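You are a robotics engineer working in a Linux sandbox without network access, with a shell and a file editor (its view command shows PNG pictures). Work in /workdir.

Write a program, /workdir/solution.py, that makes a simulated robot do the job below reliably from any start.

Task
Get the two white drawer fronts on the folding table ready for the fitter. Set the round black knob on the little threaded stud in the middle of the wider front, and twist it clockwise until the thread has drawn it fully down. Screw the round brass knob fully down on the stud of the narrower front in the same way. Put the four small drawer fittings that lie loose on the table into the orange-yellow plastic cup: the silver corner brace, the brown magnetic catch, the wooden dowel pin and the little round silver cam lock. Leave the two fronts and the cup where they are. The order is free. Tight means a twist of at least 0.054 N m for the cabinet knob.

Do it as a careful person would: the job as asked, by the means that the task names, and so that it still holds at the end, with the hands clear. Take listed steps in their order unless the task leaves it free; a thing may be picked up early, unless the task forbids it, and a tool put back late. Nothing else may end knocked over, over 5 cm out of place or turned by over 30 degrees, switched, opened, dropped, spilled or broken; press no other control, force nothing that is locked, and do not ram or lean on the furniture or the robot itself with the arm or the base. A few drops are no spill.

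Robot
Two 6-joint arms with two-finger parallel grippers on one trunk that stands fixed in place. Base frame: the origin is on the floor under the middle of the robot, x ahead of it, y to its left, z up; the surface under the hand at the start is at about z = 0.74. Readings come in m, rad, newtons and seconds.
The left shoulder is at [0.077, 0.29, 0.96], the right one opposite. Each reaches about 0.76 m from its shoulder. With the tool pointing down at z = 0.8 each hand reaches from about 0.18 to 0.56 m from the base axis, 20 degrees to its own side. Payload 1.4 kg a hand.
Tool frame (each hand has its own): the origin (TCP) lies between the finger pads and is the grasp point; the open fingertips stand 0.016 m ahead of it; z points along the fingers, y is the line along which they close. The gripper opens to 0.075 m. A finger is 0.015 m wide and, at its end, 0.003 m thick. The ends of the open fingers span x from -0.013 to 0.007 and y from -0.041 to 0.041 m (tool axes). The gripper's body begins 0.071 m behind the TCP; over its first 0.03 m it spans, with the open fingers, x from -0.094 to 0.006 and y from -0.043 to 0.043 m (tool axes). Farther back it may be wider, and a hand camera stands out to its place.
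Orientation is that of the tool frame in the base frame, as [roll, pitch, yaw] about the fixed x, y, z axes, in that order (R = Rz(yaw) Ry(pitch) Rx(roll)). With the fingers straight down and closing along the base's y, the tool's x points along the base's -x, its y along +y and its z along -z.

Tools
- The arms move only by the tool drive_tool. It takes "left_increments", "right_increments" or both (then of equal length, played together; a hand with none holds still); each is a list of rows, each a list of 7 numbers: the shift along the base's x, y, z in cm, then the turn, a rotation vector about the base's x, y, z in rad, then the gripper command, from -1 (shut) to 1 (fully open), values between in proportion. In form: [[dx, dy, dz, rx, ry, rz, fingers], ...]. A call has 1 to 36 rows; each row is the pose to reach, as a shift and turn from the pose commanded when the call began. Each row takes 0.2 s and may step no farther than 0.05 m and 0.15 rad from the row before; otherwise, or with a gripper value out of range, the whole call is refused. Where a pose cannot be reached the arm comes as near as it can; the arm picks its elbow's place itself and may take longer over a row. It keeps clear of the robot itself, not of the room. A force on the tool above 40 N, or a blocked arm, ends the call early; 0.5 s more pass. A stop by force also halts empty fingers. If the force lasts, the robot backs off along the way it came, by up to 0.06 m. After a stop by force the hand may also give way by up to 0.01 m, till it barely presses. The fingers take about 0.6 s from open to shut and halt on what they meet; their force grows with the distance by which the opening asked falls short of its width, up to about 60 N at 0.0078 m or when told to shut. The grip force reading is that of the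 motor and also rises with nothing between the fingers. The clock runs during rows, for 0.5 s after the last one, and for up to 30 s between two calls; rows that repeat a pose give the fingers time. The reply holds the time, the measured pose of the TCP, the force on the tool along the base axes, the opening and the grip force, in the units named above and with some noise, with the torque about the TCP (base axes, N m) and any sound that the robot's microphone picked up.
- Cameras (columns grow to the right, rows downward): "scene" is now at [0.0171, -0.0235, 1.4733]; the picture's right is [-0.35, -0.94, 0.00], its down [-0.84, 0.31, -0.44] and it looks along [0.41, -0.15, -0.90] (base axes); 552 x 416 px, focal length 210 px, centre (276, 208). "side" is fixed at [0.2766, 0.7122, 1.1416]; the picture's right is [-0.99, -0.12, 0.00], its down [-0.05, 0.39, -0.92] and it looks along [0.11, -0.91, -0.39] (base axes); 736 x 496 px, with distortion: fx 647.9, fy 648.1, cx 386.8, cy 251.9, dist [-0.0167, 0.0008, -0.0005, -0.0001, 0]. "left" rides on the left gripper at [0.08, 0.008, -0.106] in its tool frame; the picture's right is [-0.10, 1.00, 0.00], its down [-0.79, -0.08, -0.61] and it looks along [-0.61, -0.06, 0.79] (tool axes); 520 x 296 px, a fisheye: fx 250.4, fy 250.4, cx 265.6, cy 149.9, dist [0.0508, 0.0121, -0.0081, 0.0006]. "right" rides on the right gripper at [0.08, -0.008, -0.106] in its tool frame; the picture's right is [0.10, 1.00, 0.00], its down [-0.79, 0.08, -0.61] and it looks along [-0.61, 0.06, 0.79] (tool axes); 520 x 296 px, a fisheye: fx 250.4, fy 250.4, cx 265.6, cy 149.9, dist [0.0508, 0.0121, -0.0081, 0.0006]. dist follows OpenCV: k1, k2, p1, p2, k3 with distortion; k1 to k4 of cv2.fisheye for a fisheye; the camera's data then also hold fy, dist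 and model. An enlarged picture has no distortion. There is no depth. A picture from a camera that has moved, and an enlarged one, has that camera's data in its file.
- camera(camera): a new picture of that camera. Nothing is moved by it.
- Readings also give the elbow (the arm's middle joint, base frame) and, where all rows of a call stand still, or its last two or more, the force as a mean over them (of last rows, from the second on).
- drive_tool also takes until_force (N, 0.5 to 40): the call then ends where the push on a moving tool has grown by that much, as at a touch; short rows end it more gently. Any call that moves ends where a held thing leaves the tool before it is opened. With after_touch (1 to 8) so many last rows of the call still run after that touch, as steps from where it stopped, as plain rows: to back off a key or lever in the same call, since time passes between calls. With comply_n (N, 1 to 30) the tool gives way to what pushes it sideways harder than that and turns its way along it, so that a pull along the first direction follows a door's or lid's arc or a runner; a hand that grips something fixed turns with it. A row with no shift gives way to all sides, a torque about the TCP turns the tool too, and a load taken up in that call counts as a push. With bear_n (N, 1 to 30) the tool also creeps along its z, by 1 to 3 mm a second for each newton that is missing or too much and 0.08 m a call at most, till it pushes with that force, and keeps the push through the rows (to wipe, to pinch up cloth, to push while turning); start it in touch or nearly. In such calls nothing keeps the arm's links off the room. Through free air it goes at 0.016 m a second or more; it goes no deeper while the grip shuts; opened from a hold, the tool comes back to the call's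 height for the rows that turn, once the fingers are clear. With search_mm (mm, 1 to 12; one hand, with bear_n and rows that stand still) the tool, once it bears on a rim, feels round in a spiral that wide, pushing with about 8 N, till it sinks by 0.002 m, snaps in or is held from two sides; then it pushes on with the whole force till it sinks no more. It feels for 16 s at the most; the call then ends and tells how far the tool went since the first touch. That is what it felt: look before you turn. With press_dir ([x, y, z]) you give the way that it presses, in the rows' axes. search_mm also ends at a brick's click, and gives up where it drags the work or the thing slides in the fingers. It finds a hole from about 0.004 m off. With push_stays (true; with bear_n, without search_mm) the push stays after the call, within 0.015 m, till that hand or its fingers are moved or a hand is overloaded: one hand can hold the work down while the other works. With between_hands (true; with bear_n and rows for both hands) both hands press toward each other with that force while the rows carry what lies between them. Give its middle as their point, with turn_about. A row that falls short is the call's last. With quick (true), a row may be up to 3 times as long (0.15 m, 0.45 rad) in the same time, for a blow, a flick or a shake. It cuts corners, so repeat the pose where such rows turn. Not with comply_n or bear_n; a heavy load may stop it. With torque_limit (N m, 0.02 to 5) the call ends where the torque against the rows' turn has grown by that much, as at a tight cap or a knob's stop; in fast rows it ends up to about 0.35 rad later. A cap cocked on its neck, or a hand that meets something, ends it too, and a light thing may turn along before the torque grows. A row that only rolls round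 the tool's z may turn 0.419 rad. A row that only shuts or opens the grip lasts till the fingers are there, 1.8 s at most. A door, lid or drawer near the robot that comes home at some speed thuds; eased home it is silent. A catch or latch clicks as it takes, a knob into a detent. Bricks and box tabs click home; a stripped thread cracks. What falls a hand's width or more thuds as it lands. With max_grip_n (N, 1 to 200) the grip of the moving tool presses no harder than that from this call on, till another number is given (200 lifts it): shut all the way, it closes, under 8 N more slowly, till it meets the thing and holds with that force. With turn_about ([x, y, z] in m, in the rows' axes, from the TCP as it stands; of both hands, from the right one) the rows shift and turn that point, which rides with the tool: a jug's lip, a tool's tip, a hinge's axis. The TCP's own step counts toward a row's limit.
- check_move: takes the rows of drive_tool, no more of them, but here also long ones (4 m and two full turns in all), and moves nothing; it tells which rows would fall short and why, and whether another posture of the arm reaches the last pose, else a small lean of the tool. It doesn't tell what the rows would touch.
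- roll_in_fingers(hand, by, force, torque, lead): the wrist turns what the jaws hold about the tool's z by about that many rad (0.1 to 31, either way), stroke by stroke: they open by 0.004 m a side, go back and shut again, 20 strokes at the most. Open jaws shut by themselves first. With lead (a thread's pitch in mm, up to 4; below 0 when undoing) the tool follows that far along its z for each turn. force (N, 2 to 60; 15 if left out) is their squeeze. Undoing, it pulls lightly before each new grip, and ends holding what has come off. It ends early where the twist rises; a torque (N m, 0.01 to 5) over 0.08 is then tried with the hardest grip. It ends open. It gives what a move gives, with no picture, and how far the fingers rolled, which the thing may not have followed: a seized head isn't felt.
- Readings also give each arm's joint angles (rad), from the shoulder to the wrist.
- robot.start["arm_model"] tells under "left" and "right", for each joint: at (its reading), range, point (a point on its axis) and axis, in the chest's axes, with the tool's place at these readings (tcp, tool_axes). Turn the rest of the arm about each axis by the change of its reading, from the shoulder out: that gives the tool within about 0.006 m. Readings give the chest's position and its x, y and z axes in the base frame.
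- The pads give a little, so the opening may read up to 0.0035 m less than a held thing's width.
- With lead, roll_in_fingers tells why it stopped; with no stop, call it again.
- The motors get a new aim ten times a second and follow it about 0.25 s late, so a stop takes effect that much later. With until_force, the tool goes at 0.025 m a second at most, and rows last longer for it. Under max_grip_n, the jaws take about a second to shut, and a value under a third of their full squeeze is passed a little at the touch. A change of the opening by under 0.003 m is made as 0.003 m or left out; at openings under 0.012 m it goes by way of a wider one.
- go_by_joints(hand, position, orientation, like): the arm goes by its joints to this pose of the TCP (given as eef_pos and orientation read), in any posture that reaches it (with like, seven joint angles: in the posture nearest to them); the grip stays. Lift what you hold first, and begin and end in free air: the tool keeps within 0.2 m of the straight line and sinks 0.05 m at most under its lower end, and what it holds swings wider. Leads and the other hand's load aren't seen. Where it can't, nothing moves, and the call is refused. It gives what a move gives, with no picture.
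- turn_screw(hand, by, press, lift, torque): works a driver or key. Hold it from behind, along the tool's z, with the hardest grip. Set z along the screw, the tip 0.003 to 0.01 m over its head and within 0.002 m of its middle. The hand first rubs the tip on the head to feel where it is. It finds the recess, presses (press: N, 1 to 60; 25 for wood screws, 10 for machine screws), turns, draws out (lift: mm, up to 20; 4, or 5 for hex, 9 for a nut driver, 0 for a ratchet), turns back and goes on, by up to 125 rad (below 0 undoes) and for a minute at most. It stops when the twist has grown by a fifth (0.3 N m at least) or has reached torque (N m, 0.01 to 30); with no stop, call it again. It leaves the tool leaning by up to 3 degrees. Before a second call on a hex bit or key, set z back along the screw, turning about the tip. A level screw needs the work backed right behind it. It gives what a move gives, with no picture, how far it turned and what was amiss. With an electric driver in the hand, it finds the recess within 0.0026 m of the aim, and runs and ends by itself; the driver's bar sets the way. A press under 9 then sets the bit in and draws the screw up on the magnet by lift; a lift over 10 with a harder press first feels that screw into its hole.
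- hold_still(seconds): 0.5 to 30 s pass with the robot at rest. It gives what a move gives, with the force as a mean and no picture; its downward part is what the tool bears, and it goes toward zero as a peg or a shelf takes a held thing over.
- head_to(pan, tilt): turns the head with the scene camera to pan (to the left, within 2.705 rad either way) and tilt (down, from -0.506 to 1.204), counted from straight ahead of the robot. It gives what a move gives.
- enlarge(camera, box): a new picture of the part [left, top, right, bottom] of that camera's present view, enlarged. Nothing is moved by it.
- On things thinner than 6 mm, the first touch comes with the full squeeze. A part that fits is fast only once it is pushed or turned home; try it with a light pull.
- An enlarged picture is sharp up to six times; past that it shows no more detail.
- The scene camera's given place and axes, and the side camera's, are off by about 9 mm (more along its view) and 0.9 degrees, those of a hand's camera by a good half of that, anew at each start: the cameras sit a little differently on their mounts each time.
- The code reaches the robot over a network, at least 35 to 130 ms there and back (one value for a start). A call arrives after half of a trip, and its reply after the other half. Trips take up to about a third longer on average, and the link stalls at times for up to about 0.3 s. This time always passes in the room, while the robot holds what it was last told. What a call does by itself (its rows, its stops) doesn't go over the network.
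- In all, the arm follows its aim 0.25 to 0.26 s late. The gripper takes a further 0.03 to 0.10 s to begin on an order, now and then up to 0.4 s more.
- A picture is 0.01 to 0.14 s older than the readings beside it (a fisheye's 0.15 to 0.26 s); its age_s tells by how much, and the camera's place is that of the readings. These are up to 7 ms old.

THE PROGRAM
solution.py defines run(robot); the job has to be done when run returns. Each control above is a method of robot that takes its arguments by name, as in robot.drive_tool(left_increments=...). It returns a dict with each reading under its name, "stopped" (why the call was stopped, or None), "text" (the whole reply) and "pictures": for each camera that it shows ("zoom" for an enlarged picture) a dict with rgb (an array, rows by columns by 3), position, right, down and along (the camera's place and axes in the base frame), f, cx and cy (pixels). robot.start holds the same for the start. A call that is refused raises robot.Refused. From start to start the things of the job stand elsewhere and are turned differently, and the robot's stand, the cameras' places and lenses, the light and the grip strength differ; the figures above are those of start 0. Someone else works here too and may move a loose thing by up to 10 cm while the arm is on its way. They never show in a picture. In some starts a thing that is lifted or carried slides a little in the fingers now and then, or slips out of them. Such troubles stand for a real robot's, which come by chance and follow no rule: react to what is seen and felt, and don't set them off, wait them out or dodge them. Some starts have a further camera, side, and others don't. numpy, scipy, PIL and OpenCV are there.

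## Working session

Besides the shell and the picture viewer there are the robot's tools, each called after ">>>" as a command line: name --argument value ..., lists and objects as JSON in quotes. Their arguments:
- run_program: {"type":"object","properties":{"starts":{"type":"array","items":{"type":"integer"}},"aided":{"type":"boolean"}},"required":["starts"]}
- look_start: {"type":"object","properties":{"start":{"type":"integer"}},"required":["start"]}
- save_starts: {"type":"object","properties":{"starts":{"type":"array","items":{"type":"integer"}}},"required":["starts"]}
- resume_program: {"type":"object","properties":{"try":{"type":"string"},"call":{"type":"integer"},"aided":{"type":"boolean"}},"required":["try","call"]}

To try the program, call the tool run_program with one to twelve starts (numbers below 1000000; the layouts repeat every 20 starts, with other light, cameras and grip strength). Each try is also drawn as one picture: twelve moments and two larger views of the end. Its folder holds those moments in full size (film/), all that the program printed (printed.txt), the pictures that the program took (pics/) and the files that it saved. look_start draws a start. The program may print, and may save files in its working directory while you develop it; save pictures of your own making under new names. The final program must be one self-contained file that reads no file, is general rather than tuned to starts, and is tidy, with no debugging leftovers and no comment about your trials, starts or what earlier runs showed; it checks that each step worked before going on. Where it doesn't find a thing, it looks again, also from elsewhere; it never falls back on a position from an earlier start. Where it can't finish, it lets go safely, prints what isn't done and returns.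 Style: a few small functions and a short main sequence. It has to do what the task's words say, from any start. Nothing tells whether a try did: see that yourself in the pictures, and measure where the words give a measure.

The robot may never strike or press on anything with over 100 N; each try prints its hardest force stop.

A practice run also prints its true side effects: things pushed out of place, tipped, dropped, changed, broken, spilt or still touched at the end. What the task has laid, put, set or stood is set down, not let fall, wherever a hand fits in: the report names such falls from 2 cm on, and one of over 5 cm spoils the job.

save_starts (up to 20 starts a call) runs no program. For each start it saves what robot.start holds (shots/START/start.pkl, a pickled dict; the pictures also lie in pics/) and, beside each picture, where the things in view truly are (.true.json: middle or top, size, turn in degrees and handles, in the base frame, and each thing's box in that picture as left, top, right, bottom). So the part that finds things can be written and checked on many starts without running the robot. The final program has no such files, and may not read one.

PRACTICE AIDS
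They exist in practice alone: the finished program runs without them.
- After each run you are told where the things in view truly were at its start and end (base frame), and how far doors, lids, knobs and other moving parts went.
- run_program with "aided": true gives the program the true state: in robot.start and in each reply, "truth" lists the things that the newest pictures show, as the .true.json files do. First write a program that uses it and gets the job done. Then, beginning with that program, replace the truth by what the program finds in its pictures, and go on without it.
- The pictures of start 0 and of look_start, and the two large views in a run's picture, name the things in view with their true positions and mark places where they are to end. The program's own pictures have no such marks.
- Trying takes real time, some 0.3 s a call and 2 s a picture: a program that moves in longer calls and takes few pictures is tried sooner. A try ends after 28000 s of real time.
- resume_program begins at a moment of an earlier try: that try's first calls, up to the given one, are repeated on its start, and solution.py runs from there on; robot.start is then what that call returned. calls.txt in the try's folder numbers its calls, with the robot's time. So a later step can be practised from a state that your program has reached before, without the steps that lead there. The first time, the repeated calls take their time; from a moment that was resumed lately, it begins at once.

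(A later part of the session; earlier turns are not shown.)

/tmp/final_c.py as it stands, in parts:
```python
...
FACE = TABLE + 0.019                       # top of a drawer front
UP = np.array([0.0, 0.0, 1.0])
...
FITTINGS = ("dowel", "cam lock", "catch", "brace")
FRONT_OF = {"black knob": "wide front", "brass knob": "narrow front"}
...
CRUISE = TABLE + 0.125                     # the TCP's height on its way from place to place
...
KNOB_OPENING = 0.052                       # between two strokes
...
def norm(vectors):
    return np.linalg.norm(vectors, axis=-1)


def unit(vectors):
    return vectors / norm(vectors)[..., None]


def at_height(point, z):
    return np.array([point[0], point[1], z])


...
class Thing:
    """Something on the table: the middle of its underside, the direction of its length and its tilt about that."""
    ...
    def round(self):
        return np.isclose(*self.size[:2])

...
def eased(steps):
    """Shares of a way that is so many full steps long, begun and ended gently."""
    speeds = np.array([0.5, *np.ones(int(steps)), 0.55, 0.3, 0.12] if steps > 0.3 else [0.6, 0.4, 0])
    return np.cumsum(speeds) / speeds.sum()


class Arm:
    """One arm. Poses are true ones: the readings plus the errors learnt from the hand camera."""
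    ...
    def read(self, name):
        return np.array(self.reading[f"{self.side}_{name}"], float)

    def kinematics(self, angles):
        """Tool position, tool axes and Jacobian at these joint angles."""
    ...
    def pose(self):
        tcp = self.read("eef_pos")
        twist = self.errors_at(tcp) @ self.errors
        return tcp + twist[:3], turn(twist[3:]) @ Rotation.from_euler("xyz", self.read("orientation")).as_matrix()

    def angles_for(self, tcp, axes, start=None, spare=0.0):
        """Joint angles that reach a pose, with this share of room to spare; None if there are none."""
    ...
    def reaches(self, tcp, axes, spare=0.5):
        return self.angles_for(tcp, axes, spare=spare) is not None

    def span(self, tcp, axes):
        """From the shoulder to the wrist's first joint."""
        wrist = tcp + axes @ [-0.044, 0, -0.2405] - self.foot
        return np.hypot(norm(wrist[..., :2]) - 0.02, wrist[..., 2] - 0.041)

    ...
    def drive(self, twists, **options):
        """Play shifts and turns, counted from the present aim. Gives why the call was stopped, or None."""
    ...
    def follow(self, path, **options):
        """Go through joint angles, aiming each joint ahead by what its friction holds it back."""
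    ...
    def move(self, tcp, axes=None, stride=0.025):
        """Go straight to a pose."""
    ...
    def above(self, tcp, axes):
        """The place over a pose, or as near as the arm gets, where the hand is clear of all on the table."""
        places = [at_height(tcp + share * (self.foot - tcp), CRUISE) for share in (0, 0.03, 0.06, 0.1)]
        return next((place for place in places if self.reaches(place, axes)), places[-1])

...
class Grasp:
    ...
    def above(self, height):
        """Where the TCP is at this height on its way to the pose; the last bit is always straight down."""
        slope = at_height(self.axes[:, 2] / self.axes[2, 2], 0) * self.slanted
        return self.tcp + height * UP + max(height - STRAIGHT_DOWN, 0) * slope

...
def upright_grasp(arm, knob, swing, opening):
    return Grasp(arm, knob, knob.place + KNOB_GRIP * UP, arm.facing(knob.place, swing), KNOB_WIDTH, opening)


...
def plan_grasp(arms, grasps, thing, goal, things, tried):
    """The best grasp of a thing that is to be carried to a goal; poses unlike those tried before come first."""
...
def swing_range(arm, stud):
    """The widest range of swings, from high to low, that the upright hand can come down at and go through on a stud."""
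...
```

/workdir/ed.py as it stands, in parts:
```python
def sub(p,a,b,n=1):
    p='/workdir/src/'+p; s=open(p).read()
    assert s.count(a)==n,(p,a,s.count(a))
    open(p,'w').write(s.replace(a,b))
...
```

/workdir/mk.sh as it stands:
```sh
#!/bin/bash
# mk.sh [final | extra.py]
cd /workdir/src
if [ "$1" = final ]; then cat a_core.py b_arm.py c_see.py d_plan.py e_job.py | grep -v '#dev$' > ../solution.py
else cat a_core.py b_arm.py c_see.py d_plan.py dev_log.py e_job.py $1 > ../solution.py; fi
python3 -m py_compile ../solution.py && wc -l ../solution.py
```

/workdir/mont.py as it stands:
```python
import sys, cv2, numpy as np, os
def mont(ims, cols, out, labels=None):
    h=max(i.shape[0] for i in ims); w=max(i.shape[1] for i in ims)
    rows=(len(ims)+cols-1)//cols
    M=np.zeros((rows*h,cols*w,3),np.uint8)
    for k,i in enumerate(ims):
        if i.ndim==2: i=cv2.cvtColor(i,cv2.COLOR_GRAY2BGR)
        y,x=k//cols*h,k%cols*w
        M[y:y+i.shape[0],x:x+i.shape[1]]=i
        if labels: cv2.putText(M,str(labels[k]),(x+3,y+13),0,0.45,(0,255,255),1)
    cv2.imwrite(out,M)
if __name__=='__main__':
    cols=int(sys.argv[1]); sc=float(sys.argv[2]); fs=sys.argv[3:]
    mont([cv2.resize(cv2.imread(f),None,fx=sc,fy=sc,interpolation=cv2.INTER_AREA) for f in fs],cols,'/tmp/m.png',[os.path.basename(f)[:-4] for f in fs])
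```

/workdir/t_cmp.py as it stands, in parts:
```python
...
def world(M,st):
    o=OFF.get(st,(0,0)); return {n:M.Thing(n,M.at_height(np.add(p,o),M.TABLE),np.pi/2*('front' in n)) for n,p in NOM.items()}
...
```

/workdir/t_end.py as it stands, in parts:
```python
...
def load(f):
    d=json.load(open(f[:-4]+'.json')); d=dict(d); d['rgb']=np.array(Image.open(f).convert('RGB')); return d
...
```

```bash
cd /workdir && sed -n 325,360p runs/045_start552/calls.txt | tr '\n' ';'; echo; python3 - <<'EOF'
import glob,json,cv2,numpy as np
from mont import mont
r='runs/045_start552'
fs=sorted(glob.glob(f'{r}/pics/*_zoom.png'), key=lambda f:int(f.split('/')[-1].split('_')[0]))
js=[json.load(open(f[:-4]+'.json')) for f in fs]
idx=[i for i,j in enumerate(js) if j['position'][2]>1.3]
i0=idx[10]
sel=list(range(i0-11,i0+1))
for i in sel: print(fs[i].split('/')[-1][:3],np.round(js[i]['position'],3),np.round(js[i]['along'],2),round(js[i]['f']))
ims=[cv2.resize(cv2.imread(fs[i]),(300,240)) for i in sel]
mont(ims,4,'/tmp/m.png',[fs[i].split('/')[-1][:3] for i in sel])
EOF
```

```text
325 627.2 s enlarge;326 628.4 s hold_still;327 628.5 s enlarge;328 630.0 s drive_tool;329 632.1 s drive_tool;330 634.3 s drive_tool;331 636.5 s drive_tool;332 638.7 s drive_tool;333 639.8 s drive_tool;334 650.0 s drive_tool;335 651.1 s hold_still;336 651.2 s enlarge;337 652.4 s drive_tool;338 653.5 s hold_still;339 653.5 s enlarge;340 654.7 s drive_tool;341 655.8 s hold_still;342 655.9 s enlarge;343 657.2 s drive_tool;344 658.3 s hold_still;345 658.3 s enlarge;346 659.7 s drive_tool;347 661.1 s drive_tool;348 662.1 s hold_still;349 662.2 s enlarge;350 663.5 s hold_still;351 663.6 s enlarge;352 665.6 s drive_tool;353 667.1 s drive_tool;354 668.4 s drive_tool;355 670.2 s drive_tool;356 676.2 s drive_tool;357 677.4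 s head_to;358 677.4 s enlarge;359 684.2 s enlarge;360 684.3 s enlarge;
336 [ 0.546 -0.153  0.902] [-0.34  0.46 -0.82] 754
349 [ 0.544 -0.155  0.908] [-0.33  0.47 -0.82] 271
351 [ 0.544 -0.155  0.908] [-0.33  0.47 -0.82] 754
367 [ 0.546 -0.152  0.904] [-0.34  0.47 -0.81] 271
369 [ 0.546 -0.152  0.904] [-0.34  0.47 -0.81] 754
378 [ 0.426 -0.131  0.888] [ 0.61  0.31 -0.73] 271
381 [ 0.425 -0.127  0.887] [ 0.63  0.27 -0.72] 271
384 [ 0.423 -0.123  0.887] [ 0.65  0.24 -0.72] 271
387 [ 0.421 -0.118  0.887] [ 0.66  0.2  -0.72] 271
392 [ 0.419 -0.117  0.888] [ 0.66  0.19 -0.73] 271
394 [ 0.419 -0.117  0.888] [ 0.66  0.19 -0.73] 754
401 [0.026 0.011 1.478] [ 0.49  0.07 -0.87] 417
```

View /tmp/m.png

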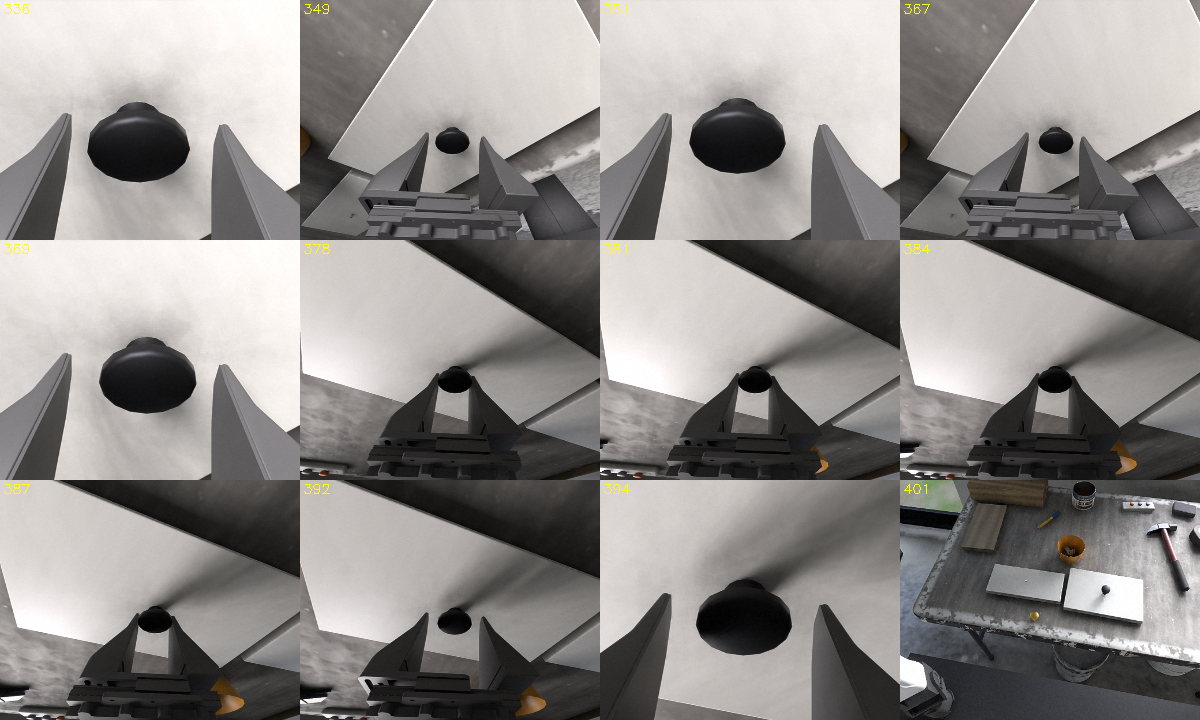

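```bash
cd /workdir && cat > solution.py <<'EOF'
def run(robot):
    print(robot.start["text"][:1800] if "text" in robot.start else {k: v for k, v in robot.start.items() if k not in ("pictures", "arm_model")})
    robot.enlarge(camera="scene", box=[200, 100, 460, 296])
    robot.camera(camera="right")
EOF
```

```text
(no output)
```

>>> resume_program --try "045_start552" --call 352

```text
start 552: the program ran to its end; ended at 666 s after 2 calls; force stops 0; side effects: none; picture: runs/046_start552/film.png
truly, at the start (base frame, m): deep drawer front middle [0.51, -0.11, 0.749], turned 90.0 degrees; small drawer front middle [0.5, 0.19, 0.749], turned 90.0 degrees; corner brace middle [0.64, -0.15, 0.746], turned 0.0 degrees; parts cup middle [0.66, 0.04, 0.77], turned 0.0 degrees; magnetic catch middle [0.64, -0.08, 0.746], turned 0.0 degrees; dowel pin middle [0.63, 0.16, 0.745], turned 0.0 degrees; cam lock middle [0.63, 0.23, 0.746], turned 0.0 degrees; cabinet knob middle [0.37, -0.05, 0.754], turned 0.0 degrees; cabinet knob middle [0.37, 0.13, 0.754], turned 0.0 degrees
truly, at the end (base frame, m): deep drawer front middle [0.503, -0.107, 0.749], turned 88.0 degrees; small drawer front middle [0.5, 0.19, 0.749], turned 90.0 degrees; corner brace middle [0.668, 0.05, 0.766], turned 37.0 degrees; parts cup middle [0.66, 0.04, 0.77], turned 0.0 degrees; magnetic catch middle [0.669, 0.048, 0.752], turned -22.0 degrees; dowel pin middle [0.668, 0.03, 0.748], turned -14.0 degrees; cam lock middle [0.672, 0.03, 0.759], turned -14.0 degrees; cabinet knob middle [0.503, -0.107, 0.774], turned 85.0 degrees; cabinet knob middle [0.37, 0.13, 0.754], turned 0.0 degrees; claw hammer middle [0.72, -0.366, 0.754], turned 12.0 degrees; marker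 middle [0.841, 0.161, 0.746], turned -35.0 degrees
time: 665.6
left_eef_pos: [0.2573, 0.4726, 0.9852]
left_orientation: [-3.081, -0.003, -3.138]
left_force: [0.0, -0.2, 0.6]
left_wrist_torque: [0.02, -0.03, 0.02]
left_width: 0.0239
left_gripper_force: 0.1
left_joint angles: [-0.648, 0.131, 0.0, 1.669, 1.384, 1.524, -0.646]
left_elbow: [0.1029, 0.333, 1.2219]
right_eef_pos: [0.5466, -0.0748, 0.8752]
right_orientation: [3.096, 0.284, -2.958]
right_force: [-11.1, -5.3, -5.4]
right_wrist_torque: [0.53, -1.27, -0.05]
right_width: 0.052
right_gripper_force: 0.0
right_joint angles: [0.422, 1.164, 0.0, 0.433, 1.257, 1.593, 0.229]
right_elbow: [0.299, -0.1919, 1.0639]
right joints allow a turn about the tool's z of: [1.745, -2.269]
chest position: [0.0001, -0.0001, 0.9598]
chest axes: [[1.0, 0.0, 0.0], [0.0, 1.0, 0.0], [0.0, 0.0, 1.0]]
head pan, tilt: [-0.002, 1.052]
```

```bash
cd /workdir && cat > solution.py <<'EOF'
def run(robot):
    for _ in range(4):
        o = robot.hold_still(seconds=0.5)
        print(o["time"], o["stopped"], *(o["right_" + k] for k in ("eef_pos", "orientation", "force", "wrist_torque", "joint angles")))
EOF
```

```text
(no output)
```

>>> resume_program --try "045_start552" --call 352

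```text
start 552: the program ran to its end; ended at 670 s after 4 calls; force stops 1, the hardest at 40 N; side effects: none; picture: runs/047_start552/film.png
truly, at the start (base frame, m): deep drawer front middle [0.51, -0.11, 0.749], turned 90.0 degrees; small drawer front middle [0.5, 0.19, 0.749], turned 90.0 degrees; corner brace middle [0.64, -0.15, 0.746], turned 0.0 degrees; parts cup middle [0.66, 0.04, 0.77], turned 0.0 degrees; magnetic catch middle [0.64, -0.08, 0.746], turned 0.0 degrees; dowel pin middle [0.63, 0.16, 0.745], turned 0.0 degrees; cam lock middle [0.63, 0.23, 0.746], turned 0.0 degrees; cabinet knob middle [0.37, -0.05, 0.754], turned 0.0 degrees; cabinet knob middle [0.37, 0.13, 0.754], turned 0.0 degrees
truly, at the end (base frame, m): deep drawer front middle [0.503, -0.107, 0.749], turned 88.0 degrees; small drawer front middle [0.5, 0.19, 0.749], turned 90.0 degrees; corner brace middle [0.668, 0.05, 0.766], turned 37.0 degrees; parts cup middle [0.66, 0.04, 0.77], turned 0.0 degrees; cabinet knob middle [0.503, -0.107, 0.774], turned 85.0 degrees; cabinet knob middle [0.37, 0.13, 0.754], turned 0.0 degrees; claw hammer middle [0.72, -0.366, 0.754], turned 12.0 degrees; marker middle [0.841, 0.161, 0.746], turned -35.0 degrees
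667.1 stopped (right hand): the force on the tool passed its limit at 40 N (the readings are from after the stop); the commanded pose is now the measured one [0.5499, -0.0731, 0.8423] [3.104, 0.271, -2.958] [6.1, 2.4, -0.9] [0.03, -0.06, -0.02] [0.422, 1.203, 0.0, 0.487, 1.182, 1.597, 0.23]
668.1 None [0.5454, -0.0751, 0.8441] [3.106, 0.251, -2.957] [8.1, 3.6, -1.6] [0.0, 0.0, 0.01] [0.422, 1.201, 0.0, 0.482, 1.206, 1.597, 0.23]
669.2 None [0.5454, -0.0751, 0.8442] [3.106, 0.251, -2.957] [8.2, 3.6, -0.8] [-0.02, -0.01, -0.04] [0.422, 1.201, 0.0, 0.482, 1.206, 1.597, 0.23]
670.2 None [0.5454, -0.0751, 0.8443] [3.106, 0.253, -2.957] [8.7, 4.3, 0.0] [-0.05, -0.01, -0.01] [0.422, 1.201, 0.0, 0.482, 1.206, 1.597, 0.23]
```

```bash
cd /workdir && ls runs/046_start552/pics | tail; cp /tmp/final_c.py solution.py
```

```text
397_zoom.json
397_zoom.png
398_right.json
398_right.png
```

```bash
cd /workdir && cat > src/dev_rise.py <<'EOF'


def run(robot):
    arm=Arm(robot,'right'); arm.opening=KNOB_OPENING
    def show(t): print(t,arm.reading['time'],(arm.reading.get('stopped') or '')[:40],arm.read('eef_pos'),arm.read('orientation'),arm.read('joint angles'),arm.read('force'),arm.read('wrist_torque'))
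    show('start'); tcp,axes=arm.pose()
    for share in (0,.03,.06,.1):
        p=at_height(tcp+share*(arm.foot-tcp),CRUISE); print(share,arm.reaches(p,axes),arm.angles_for(p,axes))
    for dz in (0.02,0.02,0.02,0.01,0.01,0.01,0.01):
        arm.drive([np.append(s*dz*UP,[0,0,0]) for s in (.5,1,1)]); show('up')
        if arm.reading['stopped']: break
        arm.reading=robot.hold_still(seconds=0.5); show('  rest')
        if arm.reading['stopped']: break
EOF
./mk.sh dev_rise.py
```

```text
1550 ../solution.py
```

>>> resume_program --try "045_start552" --call 351

```text
start 552: the program ran to its end; ended at 674 s after 9 calls; force stops 1, the hardest at 40 N; side effects: none; picture: runs/048_start552/film.png
truly, at the start (base frame, m): deep drawer front middle [0.51, -0.11, 0.749], turned 90.0 degrees; small drawer front middle [0.5, 0.19, 0.749], turned 90.0 degrees; corner brace middle [0.64, -0.15, 0.746], turned 0.0 degrees; parts cup middle [0.66, 0.04, 0.77], turned 0.0 degrees; magnetic catch middle [0.64, -0.08, 0.746], turned 0.0 degrees; dowel pin middle [0.63, 0.16, 0.745], turned 0.0 degrees; cam lock middle [0.63, 0.23, 0.746], turned 0.0 degrees; cabinet knob middle [0.37, -0.05, 0.754], turned 0.0 degrees; cabinet knob middle [0.37, 0.13, 0.754], turned 0.0 degrees
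truly, at the end (base frame, m): deep drawer front middle [0.503, -0.107, 0.749], turned 88.0 degrees; small drawer front middle [0.5, 0.19, 0.749], turned 90.0 degrees; corner brace middle [0.668, 0.05, 0.766], turned 37.0 degrees; parts cup middle [0.66, 0.04, 0.77], turned 0.0 degrees; magnetic catch middle [0.669, 0.048, 0.752], turned -22.0 degrees; dowel pin middle [0.668, 0.03, 0.748], turned -14.0 degrees; cam lock middle [0.672, 0.03, 0.759], turned -14.0 degrees; cabinet knob middle [0.503, -0.107, 0.774], turned 85.0 degrees; cabinet knob middle [0.37, 0.13, 0.754], turned 0.0 degrees; claw hammer middle [0.72, -0.366, 0.754], turned 12.0 degrees; marker middle [0.841, 0.161, 0.746], turned -35.0 degrees
start 663.6  [ 0.5057 -0.0925  0.7896] [-3.141  0.101 -2.943] [0.424 1.148 0.    0.801 1.094 1.593 0.223] [ 7.   3.4 -0.3] [-0.05 -0.02  0.06]
0 False [0.4238 1.1594 0.     0.4801 1.4036 1.594  0.2242]
0.03 True [0.4235 1.0107 0.     0.7671 1.2654 1.5939 0.2238]
0.06 True [0.4231 0.9146 0.     0.9455 1.183  1.5939 0.2235]
0.1 True [0.4226 0.8111 0.     1.1316 1.1005 1.5939 0.2229]
up 664.8  [ 0.5037 -0.092   0.8116] [-3.142  0.098 -2.948] [0.426 1.127 0.    0.754 1.164 1.593 0.23 ] [-2.4 -1.3 -1.3] [ 0.01 -0.05  0.04]
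  rest 666.0  [ 0.5037 -0.092   0.8117] [-3.142  0.098 -2.948] [0.426 1.127 0.    0.754 1.164 1.593 0.23 ] [-2.3 -1.3 -0.4] [-0.02 -0.06  0.01]
up 667.1  [ 0.5064 -0.0915  0.8382] [ 3.138  0.112 -2.95 ] [0.424 1.11  0.    0.682 1.239 1.593 0.23 ] [-4.8 -1.6  0.5] [-0.01 -0.05  0.03]
  rest 668.2  [ 0.5064 -0.0915  0.8381] [ 3.138  0.112 -2.95 ] [0.424 1.11  0.    0.682 1.239 1.593 0.23 ] [-4.1 -2.5 -1.4] [-0.03 -0.07  0.01]
up 669.4  [ 0.5134 -0.0892  0.8573] [ 3.133  0.141 -2.951] [0.422 1.126 0.    0.574 1.302 1.593 0.23 ] [-12.1  -4.5  -2.6] [ 0.1  -0.28  0.  ]
  rest 670.5  [ 0.515  -0.0882  0.8593] [ 3.129  0.15  -2.951] [0.422 1.126 0.    0.565 1.302 1.593 0.23 ] [-11.1  -5.3  -1.9] [ 0.12 -0.31  0.02]
up 671.6  [ 0.5375 -0.0785  0.8723] [ 3.105  0.249 -2.957] [0.422 1.136 0.    0.497 1.257 1.593 0.23 ] [-12.8  -6.7  -4.8] [ 0.39 -1.   -0.01]
  rest 672.7  [ 0.5372 -0.0786  0.8718] [ 3.105  0.248 -2.957] [0.422 1.136 0.    0.499 1.257 1.593 0.23 ] [-16.9  -6.9  -6. ] [ 0.36 -0.97  0.01]
up 673.6 stopped in row 2 (right hand): the force [ 0.5372 -0.0789  0.839 ] [ 3.115  0.216 -2.955] [0.422 1.19  0.    0.524 1.213 1.595 0.23 ] [-9.6 -4.3 -4.6] [ 0.02 -0.14 -0.08]
```

```bash
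cd /workdir && cp /tmp/final_c.py solution.py
```

```text
(no output)
```

```bash
cd /workdir && cat > t_tau.py <<'EOF'
from t_near import *
arm=arms[1]
rows=[([0.424,1.148,0,0.801,1.094,1.593,0.223],[7,3.4,-.3,-.05,-.02,.06]),
([0.426,1.127,0,0.754,1.164,1.593,0.23],[-2.3,-1.3,-.4,-.02,-.06,.01]),
([0.424,1.11,0,0.682,1.239,1.593,0.23],[-4.1,-2.5,-1.4,-.03,-.07,.01]),
([0.422,1.126,0,0.565,1.302,1.593,0.23],[-11.1,-5.3,-1.9,.12,-.31,.02]),
([0.422,1.136,0,0.499,1.257,1.593,0.23],[-16.9,-6.9,-6,.36,-.97,.01]),
([0.422,1.164,0,0.433,1.257,1.593,0.229],[-11.1,-5.3,-5.4,.53,-1.27,-.05]),
([0.422,1.19,0,0.524,1.213,1.595,0.23],[-9.6,-4.3,-4.6,.02,-.14,-.08]),
([0.422,1.201,0,0.482,1.206,1.597,0.23],[8.2,3.6,-.8,-.02,-.01,-.04])]
for q,w in rows:
    p,R,J=arm.kinematics(np.array(q)); print(np.array(q),p,'tau',J.T@np.array(w),'span',round(arm.span(p,R),4))
print(arm.model['axis'],arm.model['point'],arm.model['at'],sep='\n')
EOF
python3 t_tau.py; ls runs/048_start552/film
```

```text
[0.424 1.148 0.    0.801 1.094 1.593 0.223] [ 0.506 -0.092  0.79 ] tau [ 0.121 -1.178  0.    -2.093 -1.898  0.018  0.021] span 0.4961
[0.426 1.127 0.    0.754 1.164 1.593 0.23 ] [ 0.504 -0.092  0.812] tau [-0.088  0.531  0.     0.734  0.587  0.082 -0.05 ] span 0.4993
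[0.424 1.11  0.    0.682 1.239 1.593 0.23 ] [ 0.506 -0.092  0.839] tau [-0.251  1.19   0.     1.418  1.088  0.159 -0.089] span 0.5037
[0.422 1.126 0.    0.565 1.302 1.593 0.23 ] [ 0.515 -0.089  0.86 ] tau [-0.047  1.819  0.     2.763  2.658  0.063 -0.153] span 0.5094
[0.422 1.136 0.    0.499 1.257 1.593 0.23 ] [ 0.537 -0.079  0.872] tau [ 0.455  3.612  0.     4.204  3.52  -0.032 -0.169] span 0.5119
[0.422 1.164 0.    0.433 1.257 1.593 0.229] [ 0.546 -0.075  0.875] tau [-0.128  2.453  0.     2.429  1.756  0.108 -0.076] span 0.5138
[0.422 1.19  0.    0.524 1.213 1.595 0.23 ] [ 0.537 -0.079  0.839] tau [-0.012  3.468  0.     3.373  2.475  0.068 -0.038] span 0.511
[0.422 1.201 0.    0.482 1.206 1.597 0.23 ] [ 0.546 -0.076  0.844] tau [-0.13  -0.628  0.    -1.679 -2.168  0.061  0.119] span 0.5124
[[ 0.     0.     1.   ]
 [-0.449  0.893  0.   ]
 [ 0.     0.     0.   ]
 [-0.449  0.893  0.   ]
 [-0.449  0.893  0.   ]
 [-0.893 -0.449 -0.01 ]
 [ 0.011  0.001 -1.   ]]
[[ 0.06  -0.3   -0.041]
 [ 0.078 -0.291  0.   ]
 [ 0.078 -0.291  0.   ]
 [ 0.11  -0.275  0.262]
 [ 0.335 -0.162  0.273]
 [ 0.371 -0.143  0.199]
 [ 0.336 -0.161  0.164]]
[0.466 0.137 0.    1.628 1.366 1.575 0.463]
00_0s.png
01_53s.png
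02_76s.png
03_101s.png
04_128s.png
05_163s.png
06_228s.png
07_283s.png
08_361s.png
09_447s.png
10_563s.png
11_674s.png
```

```bash
cd /workdir && cat > src/dev_rise.py <<'EOF'


def run(robot):
    arm=Arm(robot,'right'); arm.opening=KNOB_OPENING
    tcp,axes=arm.pose(); arm.move(at_height(tcp+0.08*(arm.foot-tcp),CRUISE))
    for tag,bear,swing,lean,q2 in (('same',.42,-.2,.1,1.12),('other bearing',0.0,-.2,.1,1.12),('swung',.42,1.2,.1,1.12),('lean .4',.42,0,.4,1.2),('lean .75',.42,0,.75,1.28)):
        print('==',tag)
        for elbow in (.9,.75,.65,.58,.52,.47):
            a2=q2-(elbow-.5)*.45
            goal=np.array([bear,a2,0,elbow,np.pi-lean-a2-elbow,np.pi/2,-swing])
            start=arm.read('joint angles')
            stop=arm.follow(start+np.outer(eased(abs(goal-start).max()/.05),goal-start))
            arm.reading=robot.hold_still(seconds=0.5)
            print(elbow,(stop or arm.reading['stopped'] or '')[:20],arm.read('eef_pos'),(arm.read('joint angles')-goal)[[1,3,4]].round(3),'j5',goal[4].round(2),arm.read('force'),arm.read('wrist_torque'))
            if stop or abs(arm.read('joint angles')-goal).max()>.12: break
        tcp,axes=arm.pose(); arm.drive([np.append(s*.05*unit(at_height(arm.foot-tcp,0)),[0,0,0]) for s in (.3,.6,1,1)])
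EOF
./mk.sh dev_rise.py
```

```text
1553 ../solution.py
```

>>> resume_program --try "045_start552" --call 351

```text
start 552: the program ran to its end; ended at 760 s after 62 calls; force stops 2, the hardest at 40 N; side effects: none; picture: runs/049_start552/film.png
truly, at the start (base frame, m): deep drawer front middle [0.51, -0.11, 0.749], turned 90.0 degrees; small drawer front middle [0.5, 0.19, 0.749], turned 90.0 degrees; corner brace middle [0.64, -0.15, 0.746], turned 0.0 degrees; parts cup middle [0.66, 0.04, 0.77], turned 0.0 degrees; magnetic catch middle [0.64, -0.08, 0.746], turned 0.0 degrees; dowel pin middle [0.63, 0.16, 0.745], turned 0.0 degrees; cam lock middle [0.63, 0.23, 0.746], turned 0.0 degrees; cabinet knob middle [0.37, -0.05, 0.754], turned 0.0 degrees; cabinet knob middle [0.37, 0.13, 0.754], turned 0.0 degrees
truly, at the end (base frame, m): deep drawer front middle [0.503, -0.107, 0.749], turned 88.0 degrees; small drawer front middle [0.5, 0.19, 0.749], turned 90.0 degrees; corner brace middle [0.668, 0.05, 0.766], turned 37.0 degrees; parts cup middle [0.66, 0.04, 0.77], turned 0.0 degrees; cabinet knob middle [0.503, -0.107, 0.774], turned 85.0 degrees; marker middle [0.841, 0.161, 0.746], turned -35.0 degrees; cabinet knob middle [0.37, 0.13, 0.754], turned 0.0 degrees; claw hammer middle [0.72, -0.366, 0.754], turned 12.0 degrees; open stain tin middle [0.98, 0.02, 0.777], turned -70.0 degrees; heat pump remote power button middle [0.984, -0.208, 0.765], slid to -0.0 (shut 0.0, open 0.003); heat pump remote middle [0.99, -0.24, 0.749], turned 100.0 degrees; heat pump remote warmer button middle [0.991, -0.245, 0.765], slid to -0.0 (shut 0.0, open 0.003); heat pump remote cooler button middle [0.997, -0.281, 0.765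], slid to -0.0 (shut 0.0, open 0.003)
truly, parts that move: heat pump remote power button slides from 0 (shut) to 3 (open) mm: -0 at the start, -0 to -0 on the way, -0 at the end; heat pump remote warmer button slides from 0 (shut) to 3 (open) mm: -0 at the start, -0 to -0 on the way, -0 at the end; heat pump remote cooler button slides from 0 (shut) to 3 (open) mm: -0 at the start, -0 to -0 on the way, -0 at the end
 -2.9 -2.8] [ 0.24 -0.62 -0.03]
0.52  [ 0.5303 -0.0796  0.8812] [ 0.001 -0.012 -0.128] j5 1.41 [-9.1 -4.2 -5.7] [ 0.64 -1.44  0.01]
== other bearing
0.9  [ 0.5331 -0.2924  0.8799] [-0.055  0.037 -0.047] j5 1.2 [0.5 0.9 1.8] [0.01 0.04 0.02]
0.75  [ 0.5343 -0.2903  0.8701] [ 0.003 -0.001  0.009] j5 1.28 [-7.8  0.2 -1.1] [-0.04 -0.04  0.04]
0.65  [ 0.543  -0.2904  0.8744] [-0.002  0.003 -0.009] j5 1.34 [-8.5 -0.3 -1.1] [ 0.05 -0.08 -0.04]
0.58  [ 0.5581 -0.2916  0.8765] [-0.005  0.008 -0.066] j5 1.38 [-1.4  0.8 -0.8] [ 0.03 -0.47  0.02]
0.52  [ 0.58   -0.291   0.8748] [ 0.011 -0.005 -0.14 ] j5 1.41 [-8.   0.2 -3.9] [ 0.01 -1.45 -0.01]
== swung
0.9  [ 0.5314 -0.1381  0.8812] [ 0.001 -0.06   0.048] j5 1.2 [-4.1 -2.2 -1.4] [-0.03 -0.03 -0.05]
0.75  [ 0.5361 -0.131   0.8754] [-0.008  0.006 -0.003] j5 1.28 [-6.9 -3.6 -0.8] [0.06 0.02 0.05]
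0.65  [ 0.5448 -0.1284  0.8777] [ 0.01  -0.02  -0.006] j5 1.34 [-8.9 -3.5 -1.5] [ 0.09 -0.14  0.05]
0.58  [ 0.5509 -0.1264  0.878 ] [-0.004  0.017 -0.046] j5 1.38 [0.9 1.2 0.1] [ 0.16 -0.34 -0.06]
0.52  [ 0.5644 -0.1184  0.8838] [-0.017  0.03  -0.109] j5 1.41 [-12.   -5.9  -4.8] [ 0.41 -0.97 -0.05]
0.47  [ 0.5614 -0.1229  0.8687] [-0.007  0.073 -0.126] j5 1.44 [ 4.8  2.5 -3.3] [ 0.65 -1.37  0.  ]
== lean .4
0.9  [ 0.5653 -0.0734  0.8478] [-0.011 -0.034  0.021] j5 0.82 [-2.6 -1.5  0.6] [-0.05  0.01  0.08]
0.75  [ 0.5688 -0.0712  0.8386] [-0.014  0.025 -0.012] j5 0.9 [-8.9 -3.3 -0.7] [ 0.   -0.02 -0.07]
0.65  [ 0.5758 -0.0695  0.8397] [ 0.006 -0.006 -0.001] j5 0.96 [-8.4 -2.8 -1.4] [ 0.   -0.08 -0.06]
0.58  [ 0.5783 -0.069   0.8437] [ 0.005 -0.013  0.007] j5 1.0 [-8.5 -2.8 -0.9] [-0.02 -0.07  0.06]
0.52  [ 0.5671 -0.0728  0.8275] [0.02  0.016 0.03 ] j5 1.03 [-35.  -15.7  -6. ] [ 0.07 -0.04  0.05]
0.47 stopped in row 2 (ri [ 0.5633 -0.075   0.8127] [0.028 0.059 0.01 ] j5 1.06 [11.4  5.   0.1] [-0.01  0.05 -0.01]
== lean .75
0.9  [ 0.6459 -0.0417  0.8432] [-0.034  0.023 -0.036] j5 0.39 [-7.4 -2.6 -0.1] [-0.01  0.05 -0.04]
0.75  [ 0.6481 -0.0338  0.8273] [ 0.002  0.011 -0.015] j5 0.47 [2.7 0.5 0.5] [-0.01 -0.02  0.03]
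0.65  [ 0.6549 -0.0359  0.8358] [ 0.006 -0.018  0.016] j5 0.53 [-8.3 -3.7  0.5] [ 0.06 -0.03  0.01]
0.58  [ 0.6569 -0.0321  0.8364] [-0.005  0.01  -0.009] j5 0.57 [-10.1  -5.1  -0.5] [ 0.04 -0.03 -0.04]
0.52  [ 0.6606 -0.0336  0.8372] [ 0.007 -0.014  0.003] j5 0.6 [-9.6 -4.8 -0.5] [ 0.07 -0.06  0.03]
0.47 stopped in row 3 (ri [ 0.6456 -0.0381  0.8014] [ 0.02   0.064 -0.001] j5 0.63 [13.7  5.4 -2.3] [-0.03  0.09  0.03]
```

```bash
cd /workdir && cp /tmp/final_c.py solution.py
```

```text
(no output)
```

```bash
cd /workdir && python3 - <<'EOF'
from ed import *
sub('b_arm.py','if self.reaches(place, axes)), places[-1])','if self.reaches(place, axes, spare=1)), places[-1])')
sub('b_arm.py','"""The place over a pose, or as near as the arm gets, where the hand is clear of all on the table."""','"""The place over a pose, or as near as the arm gets with ease, where the hand is clear of all on the table."""')
EOF
./mk.sh final && diff /tmp/final_c.py solution.py; awk 'length>120' solution.py | wc -l; cp solution.py /tmp/final_d.py; rm -rf src_final_d; cp -r src src_final_d
cat > t_above.py <<'EOF'
from t_near import *
for st in (0,1,4,11,13,15,16):
    W=world(f'start{st}'); out=[]
    for n in (*FITTINGS,*FRONT_OF):
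        g=plan_grasp(arms,fitting_grasps,W[n],W['cup'].place,W,[]) if n in FITTINGS else None
        if g is None:
            stud=at_height(W[FRONT_OF[n]].place,FACE); arm=min(arms,key=lambda a:norm(stud-a.foot)); g=upright_grasp(arm,Thing(n,stud),swing_range(arm,stud)[1],.05)
        p=g.arm.above(g.tcp,g.axes); q=g.arm.angles_for(p,g.axes)
        out.append(f'{n[:5]} in {norm((p-g.tcp)[:2])*1000:2.0f} elbow {q[3]:.2f} j5 {q[4]:.2f}')
    print(st,' | '.join(out))
EOF
python3 t_above.py
```

```text
1456 ../solution.py
470c470
<         """The place over a pose, or as near as the arm gets, where the hand is clear of all on the table."""
---
>         """The place over a pose, or as near as the arm gets with ease, where the hand is clear of all on the table."""
472c472
<         return next((place for place in places if self.reaches(place, axes)), places[-1])
---
>         return next((place for place in places if self.reaches(place, axes, spare=1)), places[-1])
0
0 dowel in 15 elbow 0.83 j5 1.17 | cam l in 14 elbow 0.83 j5 1.25 | catch in 15 elbow 0.80 j5 1.18 | brace in  0 elbow 0.72 j5 1.30 | black in  0 elbow 1.74 j5 0.95 | brass in  0 elbow 1.74 j5 0.95
1 dowel in  0 elbow 0.79 j5 1.01 | cam l in  0 elbow 0.68 j5 1.14 | catch in  0 elbow 0.86 j5 0.81 | brace in  0 elbow 0.78 j5 1.02 | black in  0 elbow 1.35 j5 1.10 | brass in  0 elbow 1.58 j5 1.01
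4 dowel in 18 elbow 0.85 j5 0.76 | cam l in 19 elbow 0.87 j5 0.55 | catch in  0 elbow 0.86 j5 0.97 | brace in  0 elbow 0.78 j5 1.09 | black in  0 elbow 1.60 j5 1.00 | brass in  0 elbow 1.15 j5 1.18
11 dowel in  0 elbow 0.74 j5 0.84 | cam l in  0 elbow 0.61 j5 0.99 | catch in  0 elbow 0.78 j5 0.66 | brace in 17 elbow 0.85 j5 0.83 | black in 29 elbow 0.85 j5 1.32 | brass in  0 elbow 1.27 j5 1.13
13 dowel in  0 elbow 0.85 j5 0.82 | cam l in  0 elbow 0.69 j5 1.05 | catch in  0 elbow 0.73 j5 1.04 | brace in  0 elbow 0.75 j5 1.11 | black in  0 elbow 1.55 j5 1.02 | brass in  0 elbow 1.34 j5 1.10
15 dowel in  0 elbow 0.86 j5 0.90 | cam l in  0 elbow 0.87 j5 0.96 | catch in  0 elbow 0.83 j5 0.90 | brace in  0 elbow 0.62 j5 1.18 | black in  0 elbow 1.47 j5 1.05 | brass in  0 elbow 1.48 j5 1.05
16 dowel in 15 elbow 0.79 j5 1.21 | cam l in  0 elbow 0.78 j5 1.27 | catch in  0 elbow 0.99 j5 1.25 | brace in  0 elbow 1.15 j5 1.19 | black in  0 elbow 2.09 j5 0.86 | brass in  0 elbow 1.67 j5 0.98
```

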